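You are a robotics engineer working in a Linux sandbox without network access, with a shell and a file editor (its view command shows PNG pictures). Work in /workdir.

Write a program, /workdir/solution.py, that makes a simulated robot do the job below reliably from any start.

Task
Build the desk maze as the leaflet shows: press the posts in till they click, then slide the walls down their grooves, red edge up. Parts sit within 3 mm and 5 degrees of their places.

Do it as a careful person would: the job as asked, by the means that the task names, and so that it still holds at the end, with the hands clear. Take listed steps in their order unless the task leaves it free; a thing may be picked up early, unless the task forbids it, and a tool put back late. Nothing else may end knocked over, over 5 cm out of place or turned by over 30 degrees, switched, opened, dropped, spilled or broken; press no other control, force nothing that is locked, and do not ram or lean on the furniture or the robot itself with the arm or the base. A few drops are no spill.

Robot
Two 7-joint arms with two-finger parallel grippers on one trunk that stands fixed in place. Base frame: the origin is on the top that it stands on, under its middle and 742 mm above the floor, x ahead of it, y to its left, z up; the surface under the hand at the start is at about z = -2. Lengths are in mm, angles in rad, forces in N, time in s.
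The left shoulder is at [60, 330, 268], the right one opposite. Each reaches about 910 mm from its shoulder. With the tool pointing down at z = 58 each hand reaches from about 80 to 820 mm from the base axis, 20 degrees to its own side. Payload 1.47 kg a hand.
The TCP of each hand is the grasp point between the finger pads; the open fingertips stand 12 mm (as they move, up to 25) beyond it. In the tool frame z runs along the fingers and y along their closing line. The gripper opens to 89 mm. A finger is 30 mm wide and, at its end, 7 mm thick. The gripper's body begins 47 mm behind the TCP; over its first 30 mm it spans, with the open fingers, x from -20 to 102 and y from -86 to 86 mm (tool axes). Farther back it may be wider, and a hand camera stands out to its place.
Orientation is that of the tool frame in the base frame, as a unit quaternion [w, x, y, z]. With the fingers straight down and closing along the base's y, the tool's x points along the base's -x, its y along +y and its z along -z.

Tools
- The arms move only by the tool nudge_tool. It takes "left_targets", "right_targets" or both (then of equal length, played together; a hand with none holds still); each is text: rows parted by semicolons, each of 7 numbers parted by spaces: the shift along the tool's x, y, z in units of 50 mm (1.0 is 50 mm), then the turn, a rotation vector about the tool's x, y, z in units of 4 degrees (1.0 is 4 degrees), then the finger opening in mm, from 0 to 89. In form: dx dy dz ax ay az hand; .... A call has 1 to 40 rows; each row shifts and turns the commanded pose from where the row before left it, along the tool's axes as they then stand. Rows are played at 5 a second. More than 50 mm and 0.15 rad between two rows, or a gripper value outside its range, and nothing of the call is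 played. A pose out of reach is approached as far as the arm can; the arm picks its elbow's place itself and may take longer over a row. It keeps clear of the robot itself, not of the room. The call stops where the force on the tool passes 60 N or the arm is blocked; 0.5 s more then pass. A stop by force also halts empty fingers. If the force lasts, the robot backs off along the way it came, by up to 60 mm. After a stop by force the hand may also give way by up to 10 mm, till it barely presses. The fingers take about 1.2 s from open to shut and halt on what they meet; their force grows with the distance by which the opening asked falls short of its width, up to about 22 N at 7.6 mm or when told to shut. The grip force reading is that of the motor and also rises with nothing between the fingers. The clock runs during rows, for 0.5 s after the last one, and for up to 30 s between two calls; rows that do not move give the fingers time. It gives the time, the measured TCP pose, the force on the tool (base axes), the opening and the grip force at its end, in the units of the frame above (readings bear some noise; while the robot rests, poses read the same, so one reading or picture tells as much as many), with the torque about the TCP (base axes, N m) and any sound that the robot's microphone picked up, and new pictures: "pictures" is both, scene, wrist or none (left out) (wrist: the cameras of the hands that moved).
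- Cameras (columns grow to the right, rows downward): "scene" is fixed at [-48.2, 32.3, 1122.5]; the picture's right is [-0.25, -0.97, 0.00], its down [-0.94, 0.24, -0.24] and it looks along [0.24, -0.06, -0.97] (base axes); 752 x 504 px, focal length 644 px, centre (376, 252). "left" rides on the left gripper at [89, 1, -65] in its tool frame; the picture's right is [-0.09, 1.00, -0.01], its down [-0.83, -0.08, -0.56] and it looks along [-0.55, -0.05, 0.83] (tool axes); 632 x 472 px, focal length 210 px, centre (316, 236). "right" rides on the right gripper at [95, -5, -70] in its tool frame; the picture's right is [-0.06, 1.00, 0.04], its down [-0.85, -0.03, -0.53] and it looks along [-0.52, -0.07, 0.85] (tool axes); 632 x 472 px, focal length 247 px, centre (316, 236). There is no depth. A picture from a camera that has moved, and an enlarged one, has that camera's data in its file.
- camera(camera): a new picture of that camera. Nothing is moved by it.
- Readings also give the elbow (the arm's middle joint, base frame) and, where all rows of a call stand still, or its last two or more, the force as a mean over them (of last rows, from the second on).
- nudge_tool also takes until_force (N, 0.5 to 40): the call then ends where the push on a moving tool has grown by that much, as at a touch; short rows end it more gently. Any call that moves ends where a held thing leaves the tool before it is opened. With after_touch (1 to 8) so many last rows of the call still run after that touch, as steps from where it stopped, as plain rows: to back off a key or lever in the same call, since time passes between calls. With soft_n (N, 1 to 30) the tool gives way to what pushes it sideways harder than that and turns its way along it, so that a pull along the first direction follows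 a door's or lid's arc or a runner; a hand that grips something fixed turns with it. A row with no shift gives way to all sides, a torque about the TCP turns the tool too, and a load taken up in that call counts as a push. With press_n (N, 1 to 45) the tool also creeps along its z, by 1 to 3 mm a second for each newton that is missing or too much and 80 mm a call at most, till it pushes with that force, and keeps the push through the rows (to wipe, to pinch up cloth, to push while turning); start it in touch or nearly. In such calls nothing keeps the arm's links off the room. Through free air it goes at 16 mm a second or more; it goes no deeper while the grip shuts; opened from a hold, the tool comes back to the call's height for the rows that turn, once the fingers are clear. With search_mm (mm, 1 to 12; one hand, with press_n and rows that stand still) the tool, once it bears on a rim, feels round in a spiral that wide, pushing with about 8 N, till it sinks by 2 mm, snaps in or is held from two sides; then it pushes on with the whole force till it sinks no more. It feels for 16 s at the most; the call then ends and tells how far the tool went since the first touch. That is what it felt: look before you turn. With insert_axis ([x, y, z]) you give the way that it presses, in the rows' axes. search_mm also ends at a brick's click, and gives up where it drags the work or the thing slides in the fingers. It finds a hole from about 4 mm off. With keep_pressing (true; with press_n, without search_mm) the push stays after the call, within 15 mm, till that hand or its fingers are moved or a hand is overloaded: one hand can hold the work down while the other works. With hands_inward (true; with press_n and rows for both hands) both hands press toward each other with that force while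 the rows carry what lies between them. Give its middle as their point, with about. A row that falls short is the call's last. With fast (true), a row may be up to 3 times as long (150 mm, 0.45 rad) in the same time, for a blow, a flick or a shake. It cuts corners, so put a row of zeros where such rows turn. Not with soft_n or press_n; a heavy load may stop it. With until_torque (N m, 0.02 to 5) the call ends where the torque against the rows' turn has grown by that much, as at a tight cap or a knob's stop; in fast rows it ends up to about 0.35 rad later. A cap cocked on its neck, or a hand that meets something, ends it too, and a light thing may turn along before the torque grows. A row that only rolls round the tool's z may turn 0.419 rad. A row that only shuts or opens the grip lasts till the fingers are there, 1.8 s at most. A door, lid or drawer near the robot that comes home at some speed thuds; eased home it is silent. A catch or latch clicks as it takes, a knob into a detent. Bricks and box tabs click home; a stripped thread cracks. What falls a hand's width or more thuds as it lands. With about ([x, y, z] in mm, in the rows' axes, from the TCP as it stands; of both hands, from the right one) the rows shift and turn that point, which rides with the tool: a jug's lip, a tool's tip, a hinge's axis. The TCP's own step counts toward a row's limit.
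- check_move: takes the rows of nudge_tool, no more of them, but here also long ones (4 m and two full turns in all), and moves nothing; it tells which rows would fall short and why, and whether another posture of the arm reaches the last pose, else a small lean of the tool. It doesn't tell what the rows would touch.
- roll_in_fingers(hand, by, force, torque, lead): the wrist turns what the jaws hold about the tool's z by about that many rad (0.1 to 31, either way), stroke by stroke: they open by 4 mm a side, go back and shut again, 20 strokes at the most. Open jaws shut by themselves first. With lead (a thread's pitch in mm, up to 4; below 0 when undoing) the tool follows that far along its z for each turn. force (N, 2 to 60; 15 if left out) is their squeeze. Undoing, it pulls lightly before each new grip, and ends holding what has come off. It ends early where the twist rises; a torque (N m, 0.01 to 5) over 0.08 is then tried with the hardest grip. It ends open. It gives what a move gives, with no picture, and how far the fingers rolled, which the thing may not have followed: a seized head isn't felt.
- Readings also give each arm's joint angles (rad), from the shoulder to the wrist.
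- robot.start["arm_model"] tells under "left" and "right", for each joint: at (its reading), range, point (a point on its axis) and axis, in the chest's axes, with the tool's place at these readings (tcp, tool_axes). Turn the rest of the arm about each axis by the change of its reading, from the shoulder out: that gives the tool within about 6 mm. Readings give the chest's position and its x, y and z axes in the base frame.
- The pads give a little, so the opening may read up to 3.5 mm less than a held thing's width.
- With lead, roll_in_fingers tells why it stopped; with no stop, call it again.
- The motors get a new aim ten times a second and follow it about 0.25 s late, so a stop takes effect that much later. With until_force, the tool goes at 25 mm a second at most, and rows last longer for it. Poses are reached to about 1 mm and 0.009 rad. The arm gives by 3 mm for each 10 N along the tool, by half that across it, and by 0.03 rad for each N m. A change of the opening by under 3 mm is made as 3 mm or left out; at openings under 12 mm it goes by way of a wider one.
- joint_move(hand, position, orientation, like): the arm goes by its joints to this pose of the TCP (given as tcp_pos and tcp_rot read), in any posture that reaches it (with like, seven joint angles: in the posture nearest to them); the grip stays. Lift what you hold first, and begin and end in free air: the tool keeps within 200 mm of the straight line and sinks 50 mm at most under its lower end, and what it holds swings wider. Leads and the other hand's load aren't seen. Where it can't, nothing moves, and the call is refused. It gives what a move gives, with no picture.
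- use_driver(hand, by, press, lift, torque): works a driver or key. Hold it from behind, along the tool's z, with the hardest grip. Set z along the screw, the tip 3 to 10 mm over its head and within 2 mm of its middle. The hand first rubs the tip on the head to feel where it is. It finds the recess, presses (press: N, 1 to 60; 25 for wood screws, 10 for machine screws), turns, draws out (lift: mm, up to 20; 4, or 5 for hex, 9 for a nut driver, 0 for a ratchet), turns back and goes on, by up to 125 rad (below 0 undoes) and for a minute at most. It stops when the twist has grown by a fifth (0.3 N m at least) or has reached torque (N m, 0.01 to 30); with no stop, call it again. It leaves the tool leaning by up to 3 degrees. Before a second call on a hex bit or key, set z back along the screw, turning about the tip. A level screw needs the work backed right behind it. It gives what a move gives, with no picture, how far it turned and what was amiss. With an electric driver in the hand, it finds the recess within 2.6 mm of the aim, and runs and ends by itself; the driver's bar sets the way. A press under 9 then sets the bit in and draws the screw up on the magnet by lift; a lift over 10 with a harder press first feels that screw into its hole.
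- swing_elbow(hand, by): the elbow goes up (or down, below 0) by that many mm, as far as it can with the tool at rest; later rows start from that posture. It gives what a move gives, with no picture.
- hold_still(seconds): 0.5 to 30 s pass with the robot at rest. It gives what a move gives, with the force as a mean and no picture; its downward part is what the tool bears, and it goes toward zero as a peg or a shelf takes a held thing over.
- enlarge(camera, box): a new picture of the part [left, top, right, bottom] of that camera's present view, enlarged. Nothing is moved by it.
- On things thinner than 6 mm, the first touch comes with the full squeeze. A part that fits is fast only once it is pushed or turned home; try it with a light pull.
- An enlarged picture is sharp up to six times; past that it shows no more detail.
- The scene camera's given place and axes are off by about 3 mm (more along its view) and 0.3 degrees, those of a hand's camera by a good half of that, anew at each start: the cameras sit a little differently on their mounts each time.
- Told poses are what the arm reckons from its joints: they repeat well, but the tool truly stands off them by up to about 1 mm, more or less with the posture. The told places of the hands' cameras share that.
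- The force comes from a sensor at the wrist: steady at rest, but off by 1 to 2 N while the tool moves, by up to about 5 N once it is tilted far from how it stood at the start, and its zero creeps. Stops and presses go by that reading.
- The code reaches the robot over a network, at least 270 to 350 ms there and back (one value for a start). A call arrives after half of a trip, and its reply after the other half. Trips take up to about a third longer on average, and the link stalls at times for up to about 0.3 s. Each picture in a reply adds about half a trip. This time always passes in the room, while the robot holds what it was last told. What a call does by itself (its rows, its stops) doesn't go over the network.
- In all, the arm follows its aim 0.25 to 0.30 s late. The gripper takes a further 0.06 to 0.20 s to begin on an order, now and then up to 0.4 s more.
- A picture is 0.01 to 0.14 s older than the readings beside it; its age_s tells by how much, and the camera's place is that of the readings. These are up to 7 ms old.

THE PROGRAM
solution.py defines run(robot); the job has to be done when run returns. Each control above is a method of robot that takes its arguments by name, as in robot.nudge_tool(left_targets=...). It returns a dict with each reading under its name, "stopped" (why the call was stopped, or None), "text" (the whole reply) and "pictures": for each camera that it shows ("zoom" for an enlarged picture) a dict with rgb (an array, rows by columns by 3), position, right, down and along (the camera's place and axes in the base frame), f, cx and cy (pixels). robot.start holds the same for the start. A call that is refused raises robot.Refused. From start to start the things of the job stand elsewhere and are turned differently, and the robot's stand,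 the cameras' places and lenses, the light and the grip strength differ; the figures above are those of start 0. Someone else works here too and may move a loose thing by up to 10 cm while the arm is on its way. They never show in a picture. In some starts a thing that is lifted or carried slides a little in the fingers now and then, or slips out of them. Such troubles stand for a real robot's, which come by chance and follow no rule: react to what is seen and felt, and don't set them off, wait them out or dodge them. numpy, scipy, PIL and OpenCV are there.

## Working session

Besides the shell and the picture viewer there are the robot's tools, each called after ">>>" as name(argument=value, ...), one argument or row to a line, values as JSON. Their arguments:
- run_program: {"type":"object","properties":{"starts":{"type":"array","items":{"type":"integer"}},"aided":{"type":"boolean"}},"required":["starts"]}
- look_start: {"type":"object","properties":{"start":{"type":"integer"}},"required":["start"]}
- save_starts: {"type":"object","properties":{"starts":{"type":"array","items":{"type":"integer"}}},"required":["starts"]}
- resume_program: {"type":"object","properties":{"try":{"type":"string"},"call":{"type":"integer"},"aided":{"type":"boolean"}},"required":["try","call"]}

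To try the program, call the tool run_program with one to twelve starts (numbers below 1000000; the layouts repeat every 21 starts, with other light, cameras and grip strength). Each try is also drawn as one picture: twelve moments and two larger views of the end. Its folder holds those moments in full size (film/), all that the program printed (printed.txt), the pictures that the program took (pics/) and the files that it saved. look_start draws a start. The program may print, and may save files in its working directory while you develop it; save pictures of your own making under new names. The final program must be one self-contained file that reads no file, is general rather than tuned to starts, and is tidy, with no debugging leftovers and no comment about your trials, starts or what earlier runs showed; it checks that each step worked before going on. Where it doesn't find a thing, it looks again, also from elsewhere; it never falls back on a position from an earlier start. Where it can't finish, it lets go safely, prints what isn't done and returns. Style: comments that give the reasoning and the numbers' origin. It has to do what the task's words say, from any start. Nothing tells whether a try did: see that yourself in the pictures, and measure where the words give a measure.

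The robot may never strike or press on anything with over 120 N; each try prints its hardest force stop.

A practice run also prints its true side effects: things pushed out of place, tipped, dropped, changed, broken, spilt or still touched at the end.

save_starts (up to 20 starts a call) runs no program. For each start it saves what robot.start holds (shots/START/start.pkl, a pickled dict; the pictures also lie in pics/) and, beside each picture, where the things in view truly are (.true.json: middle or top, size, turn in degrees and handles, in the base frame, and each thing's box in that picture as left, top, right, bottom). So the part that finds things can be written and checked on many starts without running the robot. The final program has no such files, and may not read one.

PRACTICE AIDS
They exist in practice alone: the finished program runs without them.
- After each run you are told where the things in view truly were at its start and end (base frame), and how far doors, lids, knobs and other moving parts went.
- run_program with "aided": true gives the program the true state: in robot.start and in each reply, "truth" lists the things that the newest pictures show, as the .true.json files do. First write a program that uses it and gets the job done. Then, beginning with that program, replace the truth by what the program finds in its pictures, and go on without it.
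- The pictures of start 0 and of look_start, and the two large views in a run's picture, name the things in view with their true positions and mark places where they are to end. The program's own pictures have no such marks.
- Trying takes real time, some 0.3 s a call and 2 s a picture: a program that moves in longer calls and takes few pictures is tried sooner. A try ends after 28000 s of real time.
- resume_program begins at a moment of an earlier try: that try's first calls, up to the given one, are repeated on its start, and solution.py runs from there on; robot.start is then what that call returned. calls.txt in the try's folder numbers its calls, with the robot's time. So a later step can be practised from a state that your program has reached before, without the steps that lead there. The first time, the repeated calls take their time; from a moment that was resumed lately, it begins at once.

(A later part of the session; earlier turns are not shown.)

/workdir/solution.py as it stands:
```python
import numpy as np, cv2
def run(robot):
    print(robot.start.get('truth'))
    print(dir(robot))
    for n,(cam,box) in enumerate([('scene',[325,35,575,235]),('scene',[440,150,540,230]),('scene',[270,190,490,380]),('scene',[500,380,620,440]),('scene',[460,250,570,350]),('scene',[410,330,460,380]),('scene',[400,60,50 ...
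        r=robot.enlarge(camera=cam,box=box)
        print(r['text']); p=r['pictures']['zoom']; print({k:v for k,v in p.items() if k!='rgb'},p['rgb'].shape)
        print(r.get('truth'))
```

>>> run_program(
  starts=[9],
  aided=true,
)

```text
start 9: the program ran to its end; ended at 4 s after 7 calls; force stops 0; side effects: none; picture: runs/004_start9/film.png
truly, at the start (base frame, mm): short wall middle [264.0, 288.0, 13.0], turned -64.0 degrees; short wall middle [448.0, -185.0, 13.0], turned -11.0 degrees; short wall middle [168.0, 298.0, 13.0], turned -9.0 degrees; short wall middle [421.0, -295.0, 13.0], turned 3.0 degrees; short wall middle [529.0, 329.0, 13.0], turned -72.0 degrees; short wall middle [152.0, -272.0, 13.0], turned 97.0 degrees; short wall middle [350.0, 492.0, 13.0], turned -153.0 degrees; short wall middle [124.0, -51.0, 13.0], turned 97.0 degrees; short wall middle [402.0, 273.0, 13.0], turned 101.0 degrees; short wall middle [421.0, -250.0, 13.0], turned 6.0 degrees; short wall middle [466.0, 347.0, 13.0], turned -82.0 degrees; short wall middle [534.0, -129.0, 13.0], turned -84.0 degrees; grooved post middle [458.0, 250.0, 0.0], turned 149.0 degrees; grooved post middle [200.0, 451.0, 0.0], turned 131.0 degrees; grooved post middle [157.0, 390.0, 0.0], turned 178.0 degrees; grooved post middle [146.0, 194.0, 0.0], turned 15.0 degrees
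truly, at the end (base frame, mm): short wall middle [264.0, 288.0, 13.0], turned -64.0 degrees; short wall middle [448.0, -185.0, 13.0], turned -11.0 degrees; short wall middle [168.0, 298.0, 13.0], turned -9.0 degrees; short wall middle [421.0, -295.0, 13.0], turned 3.0 degrees; short wall middle [529.0, 329.0, 13.0], turned -72.0 degrees; short wall middle [152.0, -272.0, 13.0], turned 97.0 degrees; short wall middle [350.0, 492.0, 13.0], turned -153.0 degrees; short wall middle [124.0, -51.0, 13.0], turned 97.0 degrees; short wall middle [402.0, 273.0, 13.0], turned 101.0 degrees; short wall middle [421.0, -250.0, 13.0], turned 6.0 degrees; short wall middle [466.0, 347.0, 13.0], turned -82.0 degrees; short wall middle [534.0, -129.0, 13.0], turned -84.0 degrees; grooved post middle [458.0, 250.0, 0.0], turned 149.0 degrees; grooved post middle [200.0, 451.0, 0.0], turned 131.0 degrees; grooved post middle [157.0, 390.0, 0.0], turned 178.0 degrees; grooved post middle [146.0, 194.0, 0.0], turned 15.0 degrees
6.0, 6.0]}]
5.04 times; it has an f, cx and cy of its own
{'position': array([  31.1, -162.4, 1084.1]), 'right': array([ 0.4961, -0.8683,  0.    ]), 'down': array([-0.8089, -0.4622, -0.3635]), 'along': array([ 0.3156,  0.1803, -0.9316]), 'f': 2913.7, 'cx': 3.0, 'cy': 967.7, 'age_s': 0.092} (504, 752, 3)
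[{'name': 'short wall', 'centre': [264.0, 288.0, 13.0], 'size': [94.0, 13.0, 38.0], 'yaw': -64.0, 'tilt': 0, 'foot_top_z': [-6.0, 32.0]}, {'name': 'short wall', 'centre': [448.0, -185.0, 13.0], 'size': [94.0, 13.0, 38.0], 'yaw': -11.0, 'tilt': 0, 'foot_top_z': [-6.0, 32.0]}, {'name': 'short wall', 'centre': [168.0, 298.0, 13.0], 'size': [94.0, 13.0, 38.0], 'yaw': -9.0, 'tilt': 0, 'foot_top_z': [-6.0, 32.0]}, {'name': 'short wall', 'centre': [421.0, -295.0, 13.0], 'size': [94.0, 13.0, 38.0], 'yaw': 3.0, 'tilt': 0, 'foot_top_z': [-6.0, 32.0]}, {'name': 'short wall', 'centre': [529.0, 329.0, 13.0], 'size': [94.0, 13.0, 38.0], 'yaw': -72.0, 'tilt': 0, 'foot_top_z': [-6.0, 32.0]}, {'name': 'short wall', 'centre': [152.0, -272.0, 13.0], 'size': [94.0, 13.0, 38.0], 'yaw': 97.0, 'tilt': 0, 'foot_top_z': [-6.0, 32.0]}, {'name': 'short wall', 'centre': [350.0, 492.0, 13.0], 'size': [94.0, 13.0, 38.0], 'yaw': -153.0, 'tilt': 0, 'foot_top_z': [-6.0, 32.0]}, {'name': 'short wall', 'centre': [124.0, -51.0, 13.0], 'size': [94.0, 13.0, 38.0], 'yaw': 97.0, 'tilt': 0, 'foot_top_z': [-6.0, 32.0]}, {'name': 'short wall', 'centre': [402.0, 273.0, 13.0], 'size': [94.0, 13.0, 38.0], 'yaw': 101.0, 'tilt': 0, 'foot_top_z': [-6.0, 32.0]}, {'name': 'short wall', 'centre': [421.0, -250.0, 13.0], 'size': [94.0, 13.0, 38.0], 'yaw': 6.0, 'tilt': 0, 'foot_top_z': [-6.0, 32.0]}, {'name': 'short wall', 'centre': [466.0, 347.0, 13.0], 'size': [94.0, 13.0, 38.0], 'yaw': -82.0, 'tilt': 0, 'foot_top_z': [-6.0, 32.0]}, {'name': 'short wall', 'centre': [534.0, -129.0, 13.0], 'size': [94.0, 13.0, 38.0], 'yaw': -84.0, 'tilt': 0, 'foot_top_z': [-6.0, 32.0]}, {'name': 'grooved post', 'centre': [458.0, 250.0, 0.0], 'size': [13.0, 13.0, 47.0], 'yaw': 149.0, 'tilt': 90, 'foot_top_z': [-6.0, 6.0]}, {'name': 'grooved post',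 'centre': [200.0, 451.0, 0.0], 'size': [13.0, 13.0, 47.0], 'yaw': 131.0, 'tilt': 90, 'foot_top_z': [-6.0, 6.0]}, {'name': 'grooved post', 'centre': [157.0, 390.0, 0.0], 'size': [13.0, 13.0, 47.0], 'yaw': 178.0, 'tilt': 90, 'foot_top_z': [-6.0, 6.0]}, {'name': 'grooved post', 'centre': [146.0, 194.0, 0.0], 'size': [13.0, 13.0, 47.0], 'yaw': 15.0, 'tilt': 90, 'foot_top_z': [-6.0, 6.0]}]
```

```bash
cd /workdir; ls -R runs/004_start9; cat runs/004_start9/calls.txt; grep -v "^\[{" runs/004_start9/printed.txt | head -20 | cut -c1-900; cat > dev/tile.py <<'E'
import sys,cv2,numpy as np
out=sys.argv[1]; cols=int(sys.argv[2]); sc=float(sys.argv[3]); ims=[]
for f in sys.argv[4:]:
    im=cv2.imread(f); im=cv2.resize(im,None,fx=sc,fy=sc,interpolation=cv2.INTER_AREA if sc<1 else cv2.INTER_CUBIC)
    cv2.putText(im,f.split('/')[-1][:-4],(4,14),0,0.45,(0,255,255),1); ims.append(im)
h=max(i.shape[0] for i in ims); w=max(i.shape[1] for i in ims)
ims=[cv2.copyMakeBorder(i,0,h-i.shape[0],0,w-i.shape[1],0) for i in ims]
while len(ims)%cols: ims.append(ims[0]*0)
cv2.imwrite(out,np.vstack([np.hstack(ims[k:k+cols]) for k in range(0,len(ims),cols)]))
E
python3 dev/tile.py view/a.png 2 1 $(ls runs/004_start9/pics/*zoom*.png | head -6)
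```

```text
runs/004_start9:
calls.txt
film
film.png
pics
printed.txt
solution.py

runs/004_start9/film:
00_0s.png
01_0s.png
02_0s.png
03_0s.png
04_0s.png
05_0s.png
06_4s.png
07_4s.png
08_4s.png
09_4s.png
10_4s.png
11_4s.png

runs/004_start9/pics:
000_left.json
000_left.png
000_right.json
000_right.png
000_scene.json
000_scene.png
001_zoom.json
001_zoom.png
002_zoom.json
002_zoom.png
003_zoom.json
003_zoom.png
004_zoom.json
004_zoom.png
005_zoom.json
005_zoom.png
006_zoom.json
006_zoom.png
007_zoom.json
007_zoom.png
1 0.2 s enlarge
2 0.7 s enlarge
3 1.4 s enlarge
4 1.9 s enlarge
5 2.4 s enlarge
6 3.0 s enlarge
7 3.5 s enlarge
['Refused', '__class__', '__copy__', '__deepcopy__', '__delattr__', '__dict__', '__dir__', '__doc__', '__eq__', '__firstlineno__', '__format__', '__ge__', '__getattr__', '__getattribute__', '__getstate__', '__gt__', '__hash__', '__init__', '__init_subclass__', '__le__', '__lt__', '__module__', '__ne__', '__new__', '__reduce__', '__reduce_ex__', '__repr__', '__setattr__', '__sizeof__', '__static_attributes__', '__str__', '__subclasshook__', '__weakref__', '_answer', '_n', 'start']
2.52 times; it has an f, cx and cy of its own
{'position': array([  31.1, -162.4, 1084.1]), 'right': array([ 0.4961, -0.8683,  0.    ]), 'down': array([-0.8089, -0.4622, -0.3635]), 'along': array([ 0.3156,  0.1803, -0.9316]), 'f': 1456.8, 'cx': 189.5, 'cy': 546.8, 'age_s': 0.097} (504, 752, 3)
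6.30 times; it has an f, cx and cy of its own
{'position': array([  31.1, -162.4, 1084.1]), 'right': array([ 0.4961, -0.8683,  0.    ]), 'down': array([-0.8089, -0.4622, -0.3635]), 'along': array([ 0.3156,  0.1803, -0.9316]), 'f': 3642.1, 'cx': -342.2, 'cy': 642.6, 'age_s': 0.098} (504, 752, 3)
2.65 times; it has an f, cx and cy of its own
{'position': array([  31.1, -162.4, 1084.1]), 'right': array([ 0.4961, -0.8683,  0.    ]), 'down': array([-0.8089, -0.4622, -0.3635]), 'along': array([ 0.3156,  0.1803, -0.9316]), 'f': 1533.5, 'cx': 365.4, 'cy': 164.5, 'age_s': 0.099} (504, 752, 3)
6.27 times; it has an f, cx and cy of its own
{'position': array([  31.1, -162.4, 1084.1]), 'right': array([ 0.4961, -0.8683,  0.    ]), 'down': array([-0.8089, -0.4622, -0.3635]), 'along': array([ 0.3156,  0.1803, -0.9316]), 'f': 3622.8, 'cx': -777.1, 'cy': -738.1, 'age_s': 0.1} (504, 752, 3)
5.04 times; it has an f, cx and cy of its own
{'position': array([  31.1, -162.4, 1084.1]), 'right': array([ 0.4961, -0.8683,  0.    ]), 'down': array([-0.8089, -0.4622, -0.3635]), 'along': array([ 0.3156,  0.1803, -0.9316]), 'f': 2913.7, 'cx': -324.6, 'cy': 10.1, 'age_s': 0.11} (504, 752, 3)
10.08 times; it has an f, cx and cy of its own
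{'position': array([  31.1, -162.4, 1084.1]), 'right': array([ 0.4961, -0.8683,  0.    ]), 'down': array([-0.8089, -0.4622, -0.3635]), 'along': array([ 0.3156,  0.1803, -0.9316]), 'f': 5827.3, 'cx': -218.7, 'cy': -786.2, 'age_s': 0.091} (504, 752, 3)
5.04 times; it has an f, cx and cy of its own
{'position': array([  31.1, -162.4, 1084.1]), 'right': array([ 0.4961, -0.8683,  0.    ]), 'down': array([-0.8089, -0.4622, -0.3635]), 'along': array([ 0.3156,  0.1803, -0.9316]), 'f': 2913.7, 'cx': 3.0, 'cy': 967.7, 'age_s': 0.092} (504, 752, 3)
```

View /workdir/view/a.png

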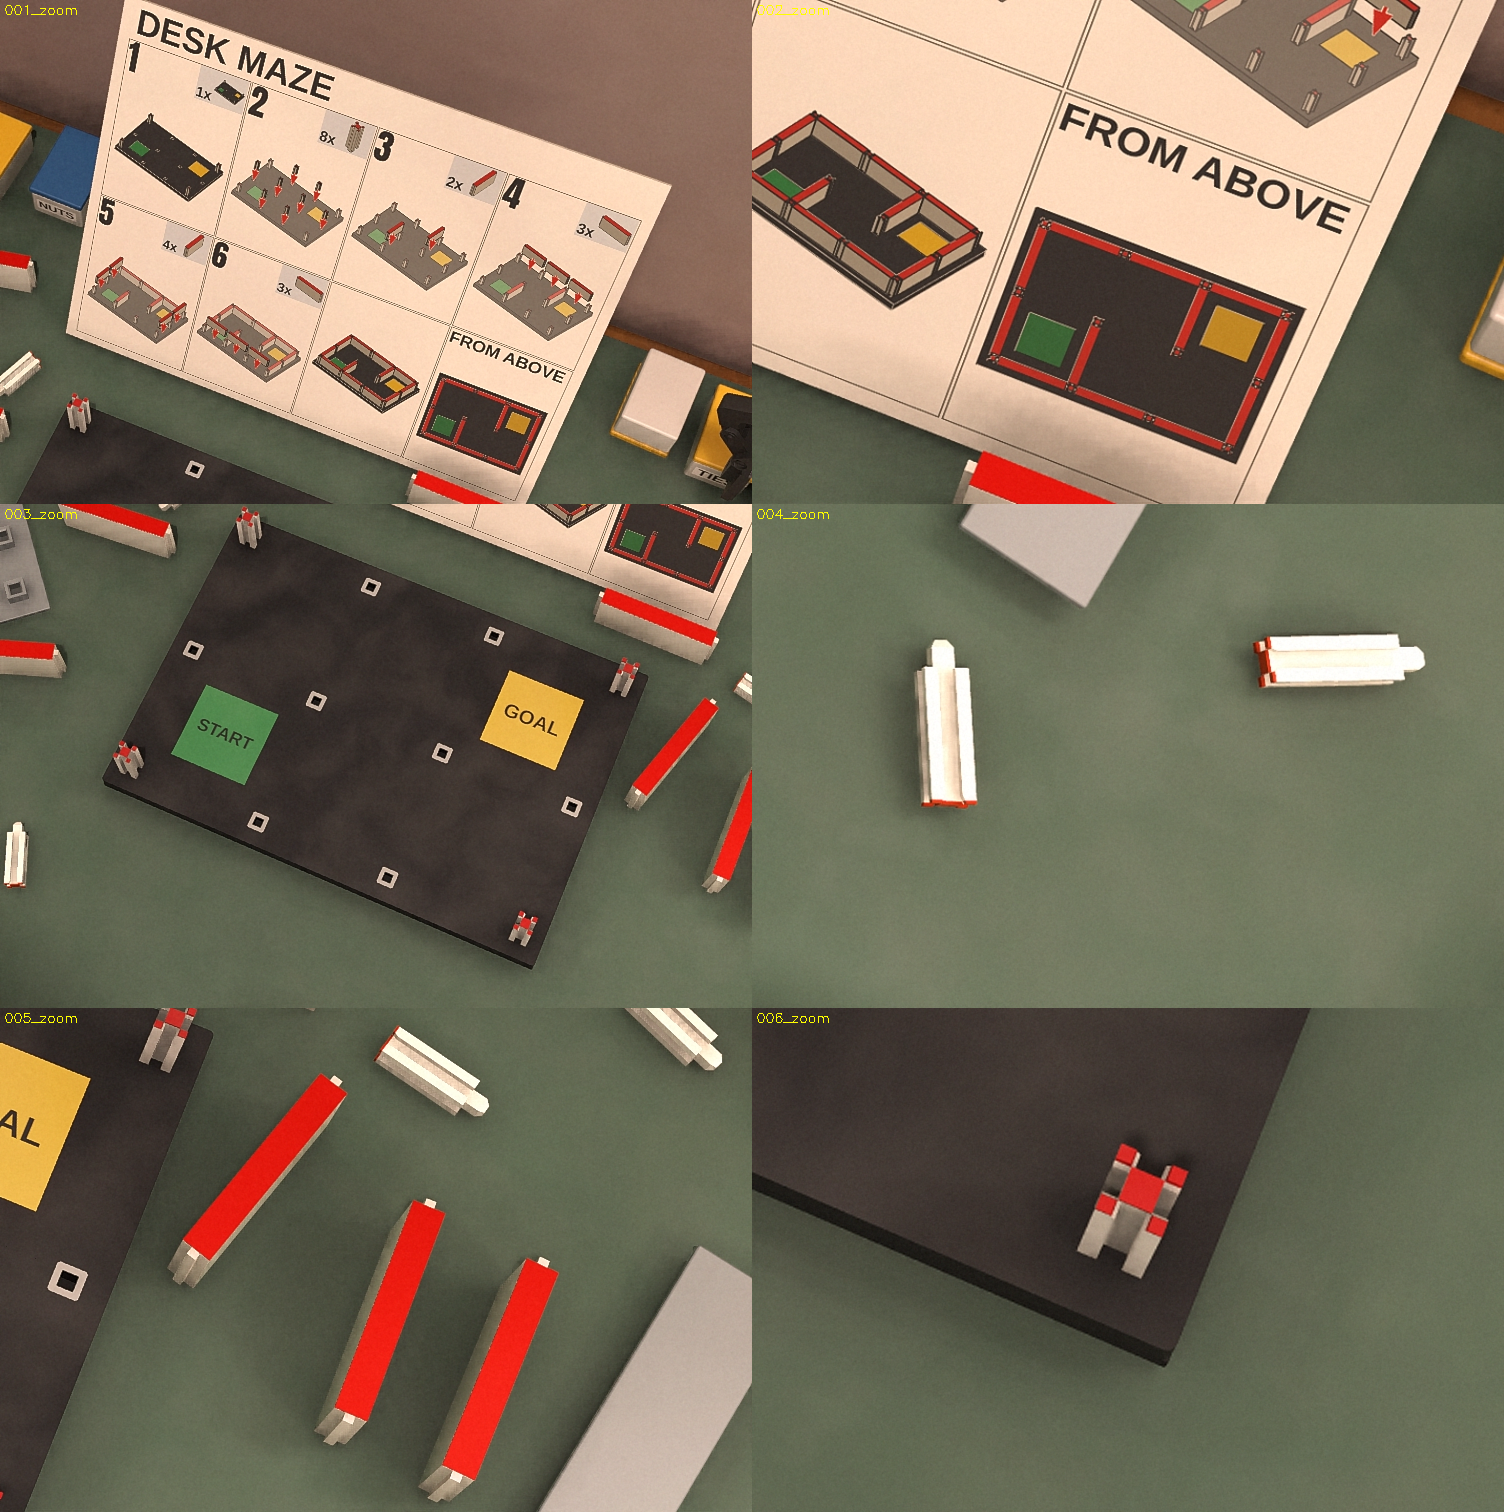

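```bash
cd /workdir; cat > dev/base0.py <<'E'
import numpy as np, cv2, pickle, time
from scipy.spatial.transform import Rotation as Rot
def qmat(q): return Rot.from_quat([q[1],q[2],q[3],q[0]]).as_matrix()
def quat(R):
    x,y,z,w=Rot.from_matrix(R).as_quat(); return [float(w),float(x),float(y),float(z)]
def down(yaw,tilt=0.0):
    c,s=np.cos(yaw),np.sin(yaw)
    return np.array([[-c,-s,0],[-s,c,0],[0,0,-1.]])@Rot.from_rotvec([0,tilt,0]).as_matrix()
class B:
    def __init__(s,robot):
        s.r=robot; s.last=robot.start; s.grip={h:float(np.clip(s.last[h+'_grip_width'],0,89)) for h in('left','right')}
    def pose(s,h): return np.array(s.last[h+'_tcp_pos'],float),qmat(s.last[h+'_tcp_rot'])
    def rows(s,h,p,R,n,g):
        p0,R0=s.pose(h); rv=Rot.from_matrix(R0.T@R).as_rotvec()/n; d=(np.array(p)-p0)/n; out=[]
        for i in range(n):
            out.append(' '.join('%.5f'%v for v in [*(R0.T@d/50),*(rv/np.radians(4)),g])); R0=R0@Rot.from_rotvec(rv).as_matrix()
        return out
    def n(s,h,p,R,step):
        p0,R0=s.pose(h); return int(max(1,np.ceil(np.linalg.norm(np.array(p)-p0)/step),np.ceil(Rot.from_matrix(R0.T@R).magnitude()/0.13)))
    def go(s,h,p,R,g=None,step=40,rest=0,quiet=False,**k):
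        if g is not None: s.grip[h]=g
        rows=s.rows(h,p,R,s.n(h,p,R,step),s.grip[h])+['0 0 0 0 0 0 %.1f'%s.grip[h]]*rest
        t=time.time()
        s.last=s.r.nudge_tool(**{h+'_targets':';'.join(rows)},**k)
        p1,R1=s.pose(h)
        if not quiet: print('go',h,np.round(p,1),'err',np.round(p1-p,2),np.round(Rot.from_matrix(R1@R.T).as_rotvec(),4),'F',s.last[h+'_ft_force'],'w',s.last[h+'_grip_width'],'q',s.last[h+'_joint angles'],s.last['stopped'],'t',s.last['t'],flush=True)
        return s.last
    def check(s,h,p,R):
        return s.r.check_move(**{h+'_targets':';'.join(s.rows(h,p,R,s.n(h,p,R,45),s.grip[h]))})
    def fingers(s,h,g,n=3):
        s.grip[h]=g; s.last=s.r.nudge_tool(**{h+'_targets':';'.join(['0 0 0 0 0 0 %.1f'%g]*n)})
        print('fingers',h,g,s.last[h+'_grip_width'],s.last[h+'_grip_force'],s.last[h+'_ft_force'],s.last['stopped'],s.last['t']); return s.last
    def pic(s,c): return s.r.camera(camera=c)['pictures'][c]
    def zoom(s,c,box): return s.r.enlarge(camera=c,box=[int(round(v)) for v in box])['pictures']['zoom']
def proj(p,X):
    d=np.asarray(X,float)-p['position']; z=d@p['along']
    return np.stack([p['cx']+p['f']*(d@p['right'])/z,p['cy']+p['f']*(d@p['down'])/z],-1)
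def zbox(uv,k,W=632,H=472):
    w,h=W/k,H/k; l=np.clip(uv[0]-w/2,0,W-w); t=np.clip(uv[1]-h/2,0,H-h); return [l,t,l+w,t+h]
E
cat > dev/e1.py <<'E'
def run(robot):
    b=B(robot)
    r=b.go('right',[380,-60,300],down(0)); print(r['text']); print(list(r.keys()))
    b.go('right',[380,-60,300],down(0))
    b.go('right',[380,-60,300],down(0),rest=3)
    b.go('right',[380,-60,300],down(0),rest=3)
    r=robot.camera(camera='right'); print(r['text'],list(r.keys()))
    for p,y in [([168,298,60],1.5),([168,298,60],3.1),([146,194,30],0),([146,194,30],1.57),([152,-272,50],0),([152,-272,50],1.57),([152,-272,50],-1.57),([152,-272,50],-3.0),([124,-51,50],1.57),([124,-51,50],0),([60,0,60],1.57),([-30,0,200],1.57),([-80,0,300],1.57)]:
        r=b.check('right',p,down(y)); print(p,y,{k:v for k,v in r.items() if k!='truth'})
    # close-ups
    b.go('left',[458,250,90],down(np.radians(59)))
    p=b.pic('left'); b.zoom('left',zbox(proj(p,[458,250,0]),6))
    b.go('left',[500,320,70],down(np.radians(59)))
    p=b.pic('left'); b.zoom('left',zbox(proj(p,[458,250,0]),4))
    b.go('left',[458,250,90],down(np.radians(-31)))
    p=b.pic('left'); b.zoom('left',zbox(proj(p,[458,250,0]),6))
    b.go('right',[448,-185,100],down(np.radians(-101)))
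    p=b.pic('right'); b.zoom('right',zbox(proj(p,[448,-185,13]),4))
    b.go('right',[420,-180,100],down(np.radians(-11)))
    p=b.pic('right'); b.zoom('right',zbox(proj(p,[405,-177,13]),6))
    b.go('right',[380,-60,200],down(0,-0.5),g=0)
    b.pic('right'); b.pic('scene')
E
cat dev/base0.py dev/e1.py > solution.py
```

```text
(no output)
```

>>> run_program(
  starts=[9],
  aided=true,
)

```text
start 9: the program ran to its end; ended at 37 s after 36 calls; force stops 0; side effects: none; picture: runs/005_start9/film.png
truly, at the start (base frame, mm): short wall middle [264.0, 288.0, 13.0], turned -64.0 degrees; short wall middle [448.0, -185.0, 13.0], turned -11.0 degrees; short wall middle [168.0, 298.0, 13.0], turned -9.0 degrees; short wall middle [421.0, -295.0, 13.0], turned 3.0 degrees; short wall middle [529.0, 329.0, 13.0], turned -72.0 degrees; short wall middle [152.0, -272.0, 13.0], turned 97.0 degrees; short wall middle [350.0, 492.0, 13.0], turned -153.0 degrees; short wall middle [124.0, -51.0, 13.0], turned 97.0 degrees; short wall middle [402.0, 273.0, 13.0], turned 101.0 degrees; short wall middle [421.0, -250.0, 13.0], turned 6.0 degrees; short wall middle [466.0, 347.0, 13.0], turned -82.0 degrees; short wall middle [534.0, -129.0, 13.0], turned -84.0 degrees; grooved post middle [458.0, 250.0, 0.0], turned 149.0 degrees; grooved post middle [200.0, 451.0, 0.0], turned 131.0 degrees; grooved post middle [157.0, 390.0, 0.0], turned 178.0 degrees; grooved post middle [146.0, 194.0, 0.0], turned 15.0 degrees
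truly, at the end (base frame, mm): short wall middle [264.0, 288.0, 13.0], turned -64.0 degrees; short wall middle [448.0, -185.0, 13.0], turned -11.0 degrees; short wall middle [168.0, 298.0, 13.0], turned -9.0 degrees; short wall middle [421.0, -295.0, 13.0], turned 3.0 degrees; short wall middle [529.0, 329.0, 13.0], turned -72.0 degrees; short wall middle [152.0, -272.0, 13.0], turned 97.0 degrees; short wall middle [350.0, 492.0, 13.0], turned -153.0 degrees; short wall middle [124.0, -51.0, 13.0], turned 97.0 degrees; short wall middle [402.0, 273.0, 13.0], turned 101.0 degrees; short wall middle [421.0, -250.0, 13.0], turned 6.0 degrees; short wall middle [466.0, 347.0, 13.0], turned -82.0 degrees; short wall middle [534.0, -129.0, 13.0], turned -84.0 degrees; grooved post middle [458.0, 250.0, 0.0], turned 149.0 degrees; grooved post middle [157.0, 390.0, 0.0], turned 178.0 degrees; grooved post middle [146.0, 194.0, 0.0], turned 15.0 degrees; grooved post middle [528.0, -227.0, 0.0], turned -119.0 degrees
0.262, -0.035, 0.0] rad about the base axes)', 'pictures': {}}
[124, -51, 50] 1.57 {'stopped': None, 'text': 'every row is in reach', 'every row is in reach': '', 'pictures': {}}
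[124, -51, 50] 0 {'stopped': None, 'text': 'every row is in reach', 'every row is in reach': '', 'pictures': {}}
[60, 0, 60] 1.57 {'stopped': None, 'text': "right hand would fall short: row 12, 13 (row 12: the arm would meet the robot's body; short by 11.0 mm and 0.035 rad; no clear posture reaches the last pose from here)", 'right hand would fall short': "row 12, 13 (row 12: the arm would meet the robot's body; short by 11.0 mm and 0.035 rad; no clear posture reaches the last pose from here)", 'pictures': {}}
[-30, 0, 200] 1.57 {'stopped': None, 'text': "right hand would fall short: row 11, 12, 13 (row 11: the arm would meet the robot's body; short by 22.0 mm and 0.087 rad; no clear posture reaches the last pose from here)", 'right hand would fall short': "row 11, 12, 13 (row 11: the arm would meet the robot's body; short by 22.0 mm and 0.087 rad; no clear posture reaches the last pose from here)", 'pictures': {}}
[-80, 0, 300] 1.57 {'stopped': None, 'text': "right hand would fall short: row 10, 11, 12, 13 (row 10: the arm would meet the robot's body; short by 4.0 mm and 0.017 rad; no clear posture reaches the last pose from here)", 'right hand would fall short': "row 10, 11, 12, 13 (row 10: the arm would meet the robot's body; short by 4.0 mm and 0.017 rad; no clear posture reaches the last pose from here)", 'pictures': {}}
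go left [458 250  90] err [0.4 0.5 0.3] [-0.001   0.0017 -0.0014] F [0.1, -0.2, -0.2] w 88.8 q [1.023, 0.033, -0.826, 2.457, 0.042, 0.663, -1.95] None t 14.7
go left [500 320  70] err [-0.3  0.1 -0.1] [-0.0045 -0.0002  0.0041] F [-0.2, -0.1, -0.1] w 88.8 q [0.866, 0.25, -0.838, 2.34, 0.311, 0.656, -2.314] None t 17.1
go left [458 250  90] err [-0.6 -0.3 -0.7] [ 0.0047 -0.0055  0.0007] F [-0.3, 0.1, -0.1] w 88.8 q [-1.316, 0.604, 1.538, 2.409, -0.824, 0.895, -2.878] None t 23.6
go right [ 448 -185  100] err [ 0.3 -0.7  0.8] [ 0.0028 -0.0003 -0.0006] F [-0.3, 0.2, -0.1] w 88.8 q [1.477, 0.045, -1.122, 2.424, 0.07, 0.696, -1.075] None t 28.2
go right [ 420 -180  100] err [-0.1  0.3 -1.3] [-0.002   0.0002  0.0058] F [0.0, -0.1, 0.1] w 88.8 q [1.539, -0.113, -1.148, 2.506, -0.164, 0.691, -2.435] None t 32.8
go right [380 -60 200] err [0.2 0.5 0.6] [-0.0039  0.0008 -0.001 ] F [0.2, -0.1, -0.1] w 0.0 q [1.36, -0.37, -0.504, 2.552, -0.857, 0.759, -1.689] None t 35.8
```

```bash
cd /workdir; d=$(ls -d runs/* | tail -1); cat $d/printed.txt | cut -c1-700; python3 dev/tile.py view/a.png 3 1 $(ls $d/pics/*zoom*.png | head -6) $(ls $d/pics/*right*.png | tail -1)
```

```text
go right [380 -60 300] err [-0.6  0.6 -0.1] [ 0.    -0.004 -0.002] F [0.2, 0.2, 0.0] w 88.8 q [1.801, -0.384, -0.935, 2.042, -0.316, 1.344, -2.164] None t 2.6
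t: 2.6
left_tcp_pos: [350.6, 301.5, 329.6]
left_tcp_rot: [0.0, 0.0, 1.0, 0.0]
left_ft_force: [0.0, 0.2, -0.1]
left_torque: [-0.02, -0.01, 0.0]
left_grip_width: 88.8
left_grip_force: 0.0
left_joint angles: [0.993, -0.824, -0.576, 2.288, -0.412, 1.588, -2.571]
left_elbow: [-17.0, 501.0, 499.0]
right_tcp_pos: [379.4, -59.4, 299.9]
right_tcp_rot: [0.002, 0.001, 1.0, 0.0]
right_ft_force: [0.2, 0.2, 0.0]
right_torque: [-0.02, 0.04, 0.0]
right_grip_width: 88.8
right_grip_force: 0.0
right_joint angles: [1.801, -0.384, -0.935, 2.042, -0.316, 1.344, -2.164]
right_elbow: [119.8, -398.9, 551.0]
right joints allow a turn about the tool's z of: [5.411, -1.571]
chest position: [0.0, -0.1, 268.0]
chest axes: [[1.0, 0.0, 0.0], [0.0, 1.0, 0.0], [0.0, 0.0, 1.0]]
['stopped', 'text', 't', 'left_tcp_pos', 'left_tcp_rot', 'left_ft_force', 'left_torque', 'left_grip_width', 'left_grip_force', 'left_joint angles', 'left_elbow', 'right_tcp_pos', 'right_tcp_rot', 'right_ft_force', 'right_torque', 'right_grip_width', 'right_grip_force', 'right_joint angles', 'right_elbow', "right joints allow a turn about the tool's z of", 'chest position', 'chest axes', 'truth', 'pictures']
go right [380 -60 300] err [ 0.  -0.8  0.7] [ 0.002 -0.002  0.   ] F [0.3, 0.3, 0.0] w 88.8 q [1.799, -0.387, -0.935, 2.042, -0.318, 1.346, -2.168] None t 3.8
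go right [380 -60 300] err [ 0.5 -0.1 -1. ] [-0.002  0.008  0.   ] F [0.3, 0.2, 0.0] w 88.8 q [1.806, -0.375, -0.948, 2.035, -0.305, 1.347, -2.176] None t 5.5
go right [380 -60 300] err [-0.2  0.7  0.3] [ 0.002 -0.002  0.   ] F [-0.1, 0.4, -0.1] w 88.8 q [1.803, -0.382, -0.937, 2.04, -0.314, 1.342, -2.169] None t 7.2
taken ['stopped', 'text', 'taken', 'truth', 'pictures']
[168, 298, 60] 1.5 {'stopped': None, 'text': "right hand would fall short: row 11, 12 (row 11: the arm would meet the robot's body; short by 13.0 mm and 0.035 rad; no clear posture reaches the last pose from here)", 'right hand would fall short': "row 11, 12 (row 11: the arm would meet the robot's body; short by 13.0 mm and 0.035 rad; no clear posture reaches the last pose from here)", 'pictures': {}}
[168, 298, 60] 3.1 {'stopped': None, 'text': 'right hand would fall short: row 13, 14, 15, 16, 17, 18, 19, 20, 21, 22, 23, 24 (row 13: joint 1, 7 at its end (1 is at the shoulder); short by 7.0 mm and 0.052 rad; no clear posture reaches the last pose from here; it does with the tool turned by [0.017, 0.262, 0.0] rad about the base axes)', 'right hand would fall short': 'row 13, 14, 15, 16, 17, 18, 19, 20, 21, 22, 23, 24 (row 13: joint 1, 7 at its end (1 is at the shoulder); short by 7.0 mm and 0.052 rad; no clear posture reaches the last pose from here; it does with the tool turned by [0.017, 0.262, 0.0] rad about the base axes)', 'pictures': {}}
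[146, 194, 30] 0 {'stopped': None, 'text': 'every row is in reach', 'every row is in reach': '', 'pictures': {}}
[146, 194, 30] 1.57 {'stopped': None, 'text': 'every row is in reach', 'every row is in reach': '', 'pictures': {}}
[152, -272, 50] 0 {'stopped': None, 'text': 'right hand would fall short: row 8, 9 (row 8: joint 2, 4 at its end (1 is at the shoulder); short by 11.0 mm and 0.0 rad; no clear posture reaches the last pose from here)', 'right hand would fall short': 'row 8, 9 (row 8: joint 2, 4 at its end (1 is at the shoulder); short by 11.0 mm and 0.0 rad; no clear posture reaches the last pose from here)', 'pictures': {}}
[152, -272, 50] 1.57 {'stopped': None, 'text': 'right hand would fall short: row 12, 13 (row 12: joint 4, 7 at its end (1 is at the shoulder); short by 27.0 mm and 0.105 rad; no clear posture reaches the last pose from here)', 'right hand would fall short': 'row 12, 13 (row 12: joint 4, 7 at its end (1 is at the shoulder); short by 27.0 mm and 0.105 rad; no clear posture reaches the last pose from here)', 'pictures': {}}
[152, -272, 50] -1.57 {'stopped': None, 'text': 'right hand would fall short: row 12, 13 (row 12: joint 2, 4 at its end (1 is at the shoulder); short by 24.0 mm and 0.087 rad; no clear posture reaches the last pose from here)', 'right hand would fall short': 'row 12, 13 (row 12: joint 2, 4 at its end (1 is at the shoulder); short by 24.0 mm and 0.087 rad; no clear posture reaches the last pose from here)', 'pictures': {}}
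[152, -272, 50] -3.0 {'stopped': None, 'text': 'right hand would fall short: row 21, 22, 23, 24 (row 21: joint 2, 4 at its end (1 is at the shoulder); short by 5.0 mm and 0.035 rad; no clear posture reaches the last pose from here; it does with the tool turned by [-0.262, -0.035, 0.0] rad about the base axes)', 'right hand would fall short': 'row 21, 22, 23, 24 (row 21: joint 2, 4 at its end (1 is at the shoulder); short by 5.0 mm and 0.035 rad; no clear posture reaches the last pose from here; it does with the tool turned by [-0.262, -0.035, 0.0] rad about the base axes)', 'pictures': {}}
[124, -51, 50] 1.57 {'stopped': None, 'text': 'every row is in reach', 'every row is in reach': '', 'pictures': {}}
[124, -51, 50] 0 {'stopped': None, 'text': 'every row is in reach', 'every row is in reach': '', 'pictures': {}}
[60, 0, 60] 1.57 {'stopped': None, 'text': "right hand would fall short: row 12, 13 (row 12: the arm would meet the robot's body; short by 11.0 mm and 0.035 rad; no clear posture reaches the last pose from here)", 'right hand would fall short': "row 12, 13 (row 12: the arm would meet the robot's body; short by 11.0 mm and 0.035 rad; no clear posture reaches the last pose from here)", 'pictures': {}}
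[-30, 0, 200] 1.57 {'stopped': None, 'text': "right hand would fall short: row 11, 12, 13 (row 11: the arm would meet the robot's body; short by 22.0 mm and 0.087 rad; no clear posture reaches the last pose from here)", 'right hand would fall short': "row 11, 12, 13 (row 11: the arm would meet the robot's body; short by 22.0 mm and 0.087 rad; no clear posture reaches the last pose from here)", 'pictures': {}}
[-80, 0, 300] 1.57 {'stopped': None, 'text': "right hand would fall short: row 10, 11, 12, 13 (row 10: the arm would meet the robot's body; short by 4.0 mm and 0.017 rad; no clear posture reaches the last pose from here)", 'right hand would fall short': "row 10, 11, 12, 13 (row 10: the arm would meet the robot's body; short by 4.0 mm and 0.017 rad; no clear posture reaches the last pose from here)", 'pictures': {}}
go left [458 250  90] err [0.4 0.5 0.3] [-0.001   0.0017 -0.0014] F [0.1, -0.2, -0.2] w 88.8 q [1.023, 0.033, -0.826, 2.457, 0.042, 0.663, -1.95] None t 14.7
go left [500 320  70] err [-0.3  0.1 -0.1] [-0.0045 -0.0002  0.0041] F [-0.2, -0.1, -0.1] w 88.8 q [0.866, 0.25, -0.838, 2.34, 0.311, 0.656, -2.314] None t 17.1
go left [458 250  90] err [-0.6 -0.3 -0.7] [ 0.0047 -0.0055  0.0007] F [-0.3, 0.1, -0.1] w 88.8 q [-1.316, 0.604, 1.538, 2.409, -0.824, 0.895, -2.878] None t 23.6
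go right [ 448 -185  100] err [ 0.3 -0.7  0.8] [ 0.0028 -0.0003 -0.0006] F [-0.3, 0.2, -0.1] w 88.8 q [1.477, 0.045, -1.122, 2.424, 0.07, 0.696, -1.075] None t 28.2
go right [ 420 -180  100] err [-0.1  0.3 -1.3] [-0.002   0.0002  0.0058] F [0.0, -0.1, 0.1] w 88.8 q [1.539, -0.113, -1.148, 2.506, -0.164, 0.691, -2.435] None t 32.8
go right [380 -60 200] err [0.2 0.5 0.6] [-0.0039  0.0008 -0.001 ] F [0.2, -0.1, -0.1] w 0.0 q [1.36, -0.37, -0.504, 2.552, -0.857, 0.759, -1.689] None t 35.8
```

View /workdir/view/a.png

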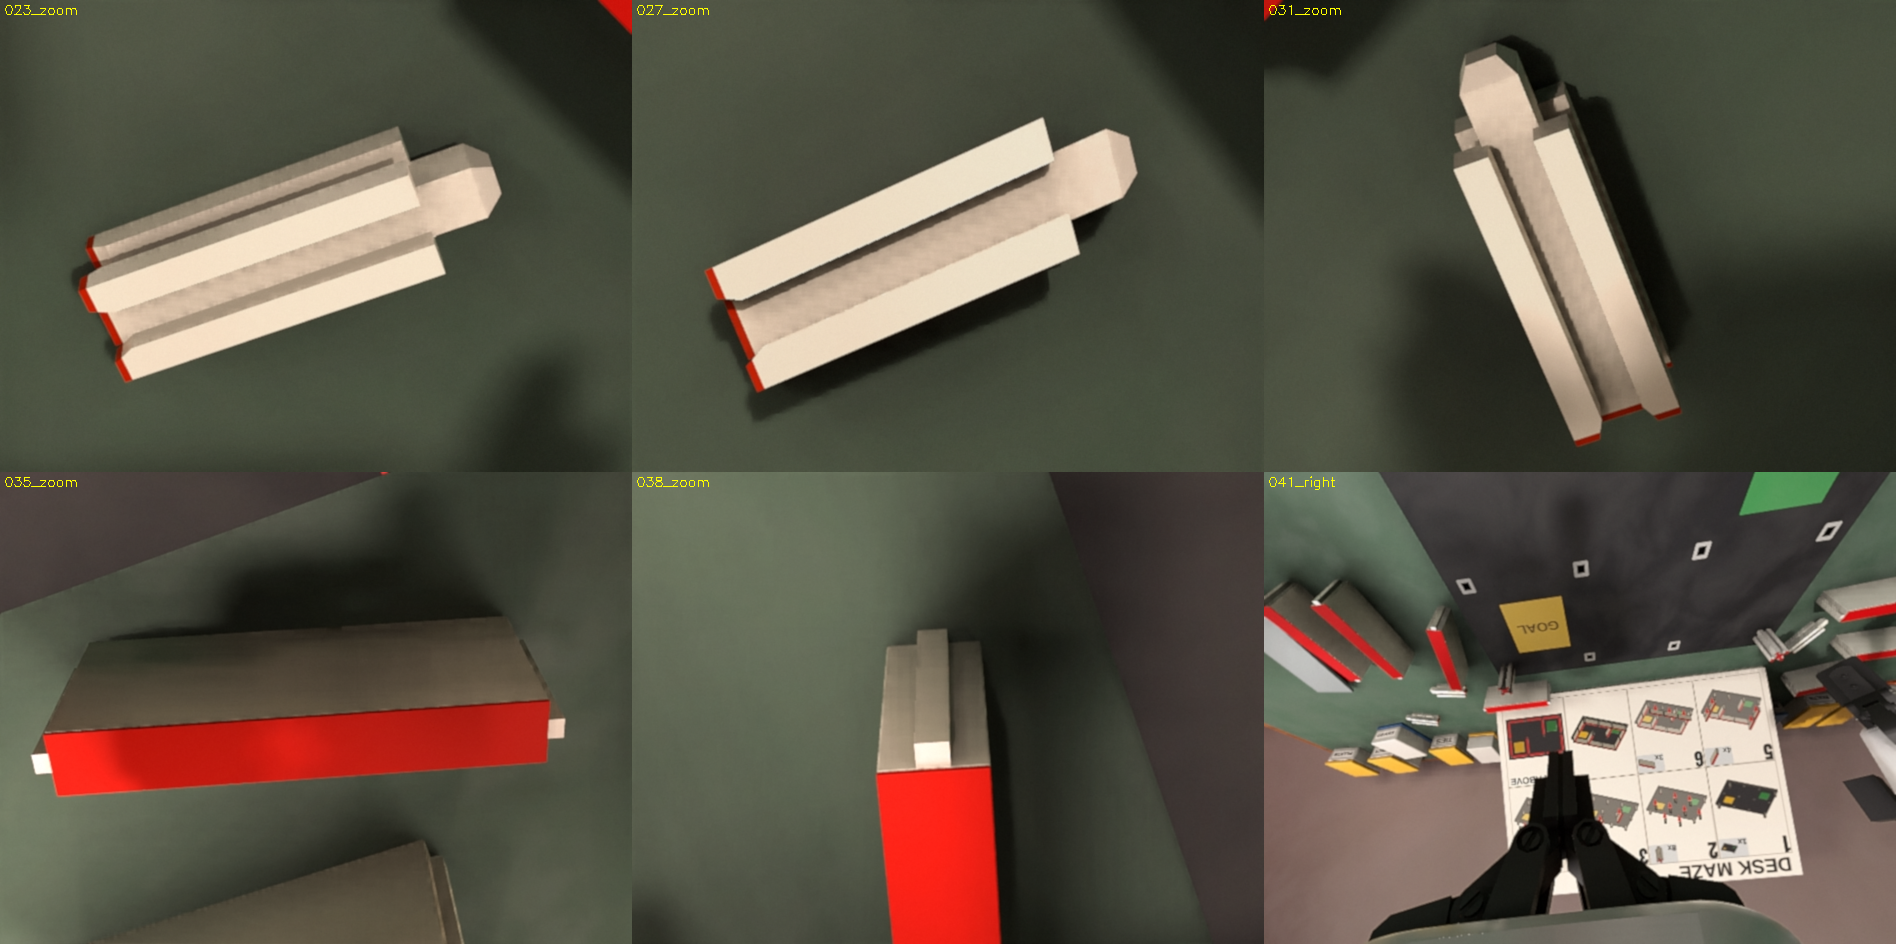

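```bash
cd /workdir; cat > dev/e2.py <<'E'
def run(robot):
    b=B(robot); h='right'
    b.go(h,[380,-60,120],down(0))
    def show(tag):
        p,R=b.pose(h); print(tag,np.round(p-[380,-60,120],2),np.round(Rot.from_matrix(R@down(0).T).as_rotvec()*1000),b.last[h+'_joint angles'],b.last['t'])
    def raw(tag,t,**k):
        b.last=robot.nudge_tool(right_targets=t,**k); show(tag)
    for i in range(4): raw('zero','0 0 0 0 0 0 89')
    b.last=robot.hold_still(seconds=3); show('hold')
    for i in range(10): raw('y+.2','0 0.004 0 0 0 0 89')
    for i in range(4): raw('y-.5','0 -0.01 0 0 0 0 89')
    for i in range(4):
        raw('z+20','0 0 0.4 0 0 0 89'); raw('z-20','0 0 -0.4 0 0 0 89')
    for i in range(3):
        raw('slow z+20',';'.join(['0 0 0.04 0 0 0 89']*10)); raw('slow z-20',';'.join(['0 0 -0.04 0 0 0 89']*10))
    for i in range(10): raw('z+2','0 0 0.04 0 0 0 89')
    raw('z-20','0 0 -0.4 0 0 0 89')
    for i in range(2):
        raw('uf z+20','0 0 0.4 0 0 0 89',until_force=5); raw('z-20','0 0 -0.4 0 0 0 89')
    q=b.last['right_joint angles']
    b.last=robot.joint_move(hand=h,position=[380,-60,200],orientation=quat(down(0)),like=[0.7,0,0,2.2,0,0.9,-2.4]); show('jm'); print(b.last['text'])
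    raw('z+80','0 0 0.8 0 0 0 89;0 0 0.8 0 0 0 89')
    b.last=robot.joint_move(hand=h,position=[380,-60,200],orientation=quat(down(3)),like=[0.7,0,0,2.2,0,0.9,0]); show('jm')
    b.last=robot.joint_move(hand=h,position=[380,-60,200],orientation=quat(down(3)),like=[0.,0,0.7,2.2,0,0.9,0]); show('jm')
    for i in range(3): raw('zero','0 0 0 0 0 0 89;0 0 0 0 0 0 89;0 0 0 0 0 0 89')
    for i in range(3):
        raw('z+50','0 0 0.99 0 0 0 89'); raw('z-50','0 0 -0.99 0 0 0 89')
E
cat dev/base0.py dev/e2.py > solution.py
```

```text
(no output)
```

>>> run_program(
  starts=[9],
  aided=true,
)

```text
start 9: the program ran to its end; ended at 93 s after 62 calls; force stops 0; side effects: none; picture: runs/006_start9/film.png
truly, at the start (base frame, mm): short wall middle [264.0, 288.0, 13.0], turned -64.0 degrees; short wall middle [448.0, -185.0, 13.0], turned -11.0 degrees; short wall middle [168.0, 298.0, 13.0], turned -9.0 degrees; short wall middle [421.0, -295.0, 13.0], turned 3.0 degrees; short wall middle [529.0, 329.0, 13.0], turned -72.0 degrees; short wall middle [152.0, -272.0, 13.0], turned 97.0 degrees; short wall middle [350.0, 492.0, 13.0], turned -153.0 degrees; short wall middle [124.0, -51.0, 13.0], turned 97.0 degrees; short wall middle [402.0, 273.0, 13.0], turned 101.0 degrees; short wall middle [421.0, -250.0, 13.0], turned 6.0 degrees; short wall middle [466.0, 347.0, 13.0], turned -82.0 degrees; short wall middle [534.0, -129.0, 13.0], turned -84.0 degrees; grooved post middle [458.0, 250.0, 0.0], turned 149.0 degrees; grooved post middle [200.0, 451.0, 0.0], turned 131.0 degrees; grooved post middle [157.0, 390.0, 0.0], turned 178.0 degrees; grooved post middle [146.0, 194.0, 0.0], turned 15.0 degrees
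truly, at the end (base frame, mm): short wall middle [264.0, 288.0, 13.0], turned -64.0 degrees; short wall middle [448.0, -185.0, 13.0], turned -11.0 degrees; short wall middle [168.0, 298.0, 13.0], turned -9.0 degrees; short wall middle [421.0, -295.0, 13.0], turned 3.0 degrees; short wall middle [529.0, 329.0, 13.0], turned -72.0 degrees; short wall middle [152.0, -272.0, 13.0], turned 97.0 degrees; short wall middle [350.0, 492.0, 13.0], turned -153.0 degrees; short wall middle [124.0, -51.0, 13.0], turned 97.0 degrees; short wall middle [402.0, 273.0, 13.0], turned 101.0 degrees; short wall middle [421.0, -250.0, 13.0], turned 6.0 degrees; short wall middle [466.0, 347.0, 13.0], turned -82.0 degrees; short wall middle [534.0, -129.0, 13.0], turned -84.0 degrees; grooved post middle [458.0, 250.0, 0.0], turned 149.0 degrees; grooved post middle [200.0, 451.0, 0.0], turned 131.0 degrees; grooved post middle [157.0, 390.0, 0.0], turned 178.0 degrees; grooved post middle [146.0, 194.0, 0.0], turned 15.0 degrees
0.3] [ 2. -2.  0.] [2.231, -0.176, -1.522, 2.386, -0.251, 0.777, -2.251] 65.6
uf z+20 [  0.   -0.2 -19.8] [0. 0. 0.] [2.468, -0.185, -1.768, 2.4, -0.276, 0.724, -2.236] 67.3
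z-20 [0.1 0.1 0.3] [ 2. -2.  0.] [2.215, -0.147, -1.508, 2.386, -0.209, 0.773, -2.283] 68.5
uf z+20 [ -0.3   0.1 -20. ] [2. 0. 0.] [2.487, -0.169, -1.785, 2.402, -0.251, 0.717, -2.253] 70.2
z-20 [0.1 0.  0.2] [ 2. -2.  0.] [2.18, -0.098, -1.475, 2.389, -0.141, 0.764, -2.335] 71.3
jm [-0.5  0.2 79.9] [ 2.  0. -2.] [0.726, -0.138, -0.024, 2.278, -0.003, 1.002, -2.436] 74.0
t: 74.0
left_tcp_pos: [350.6, 301.5, 329.5]
left_tcp_rot: [0.0, 0.0, 1.0, 0.0]
left_ft_force: [-0.1, 0.0, 0.0]
left_torque: [0.0, -0.02, 0.0]
left_grip_width: 88.8
left_grip_force: 0.1
left_joint angles: [0.993, -0.824, -0.576, 2.288, -0.412, 1.588, -2.571]
left_elbow: [-17.0, 501.0, 499.1]
right_tcp_pos: [379.5, -59.8, 199.9]
right_tcp_rot: [0.0, 0.001, 1.0, 0.001]
right_ft_force: [0.1, 0.1, -0.2]
right_torque: [-0.02, 0.02, 0.0]
right_grip_width: 88.8
right_grip_force: 0.0
right_joint angles: [0.726, -0.138, -0.024, 2.278, -0.003, 1.002, -2.436]
right_elbow: [69.0, -323.0, 565.1]
chest position: [0.0, -0.1, 268.0]
chest axes: [[1.0, 0.0, 0.0], [0.0, 1.0, 0.0], [0.0, 0.0, 1.0]]
z+80 [ 0.3 -0.4  0.2] [ 0.  0. -2.] [0.721, -0.007, -0.021, 2.388, 0.002, 0.761, -2.442] 75.3
jm [ 0.2  0.5 80.3] [  -3.    0. 2999.] [-0.024, -0.18, 0.698, 2.272, 0.134, 1.011, 0.737] 80.0
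jm [ 0.   0.1 80.1] [3.000e+00 3.000e+00 3.002e+03] [-0.565, -0.38, 1.175, 2.257, 0.4, 1.075, 0.522] 81.7
zero [ 0.   0.2 80.3] [   0.    0. 3002.] [-0.564, -0.38, 1.171, 2.257, 0.398, 1.073, 0.524] 83.2
zero [ 0.   0.2 80.3] [   0.    0. 3002.] [-0.564, -0.38, 1.171, 2.257, 0.398, 1.073, 0.524] 84.7
zero [ 0.   0.2 80.3] [   0.    0. 3002.] [-0.564, -0.38, 1.171, 2.257, 0.398, 1.073, 0.524] 86.2
z+50 [ 0.4  0.1 30.7] [0.000e+00 3.000e+00 3.002e+03] [-0.668, -0.276, 1.333, 2.339, 0.342, 0.901, 0.578] 87.4
z-50 [-0.6  0.  79.8] [-3.000e+00  0.000e+00  3.002e+03] [-0.541, -0.372, 1.155, 2.264, 0.387, 1.065, 0.532] 88.5
z+50 [-0.2 -0.5 30.5] [3.000e+00 3.000e+00 3.002e+03] [-0.674, -0.283, 1.335, 2.337, 0.353, 0.906, 0.569] 89.6
z-50 [-0.5  0.3 80. ] [-3.000e+00  0.000e+00  3.002e+03] [-0.548, -0.375, 1.161, 2.262, 0.393, 1.066, 0.529] 90.7
z+50 [ 0.1  0.2 30.5] [3.000e+00 3.000e+00 3.002e+03] [-0.674, -0.279, 1.339, 2.337, 0.347, 0.904, 0.574] 91.8
z-50 [-0.3  0.6 80.5] [-6.000e+00 -3.000e+00  3.002e+03] [-0.546, -0.374, 1.159, 2.26, 0.391, 1.066, 0.531] 92.9
```

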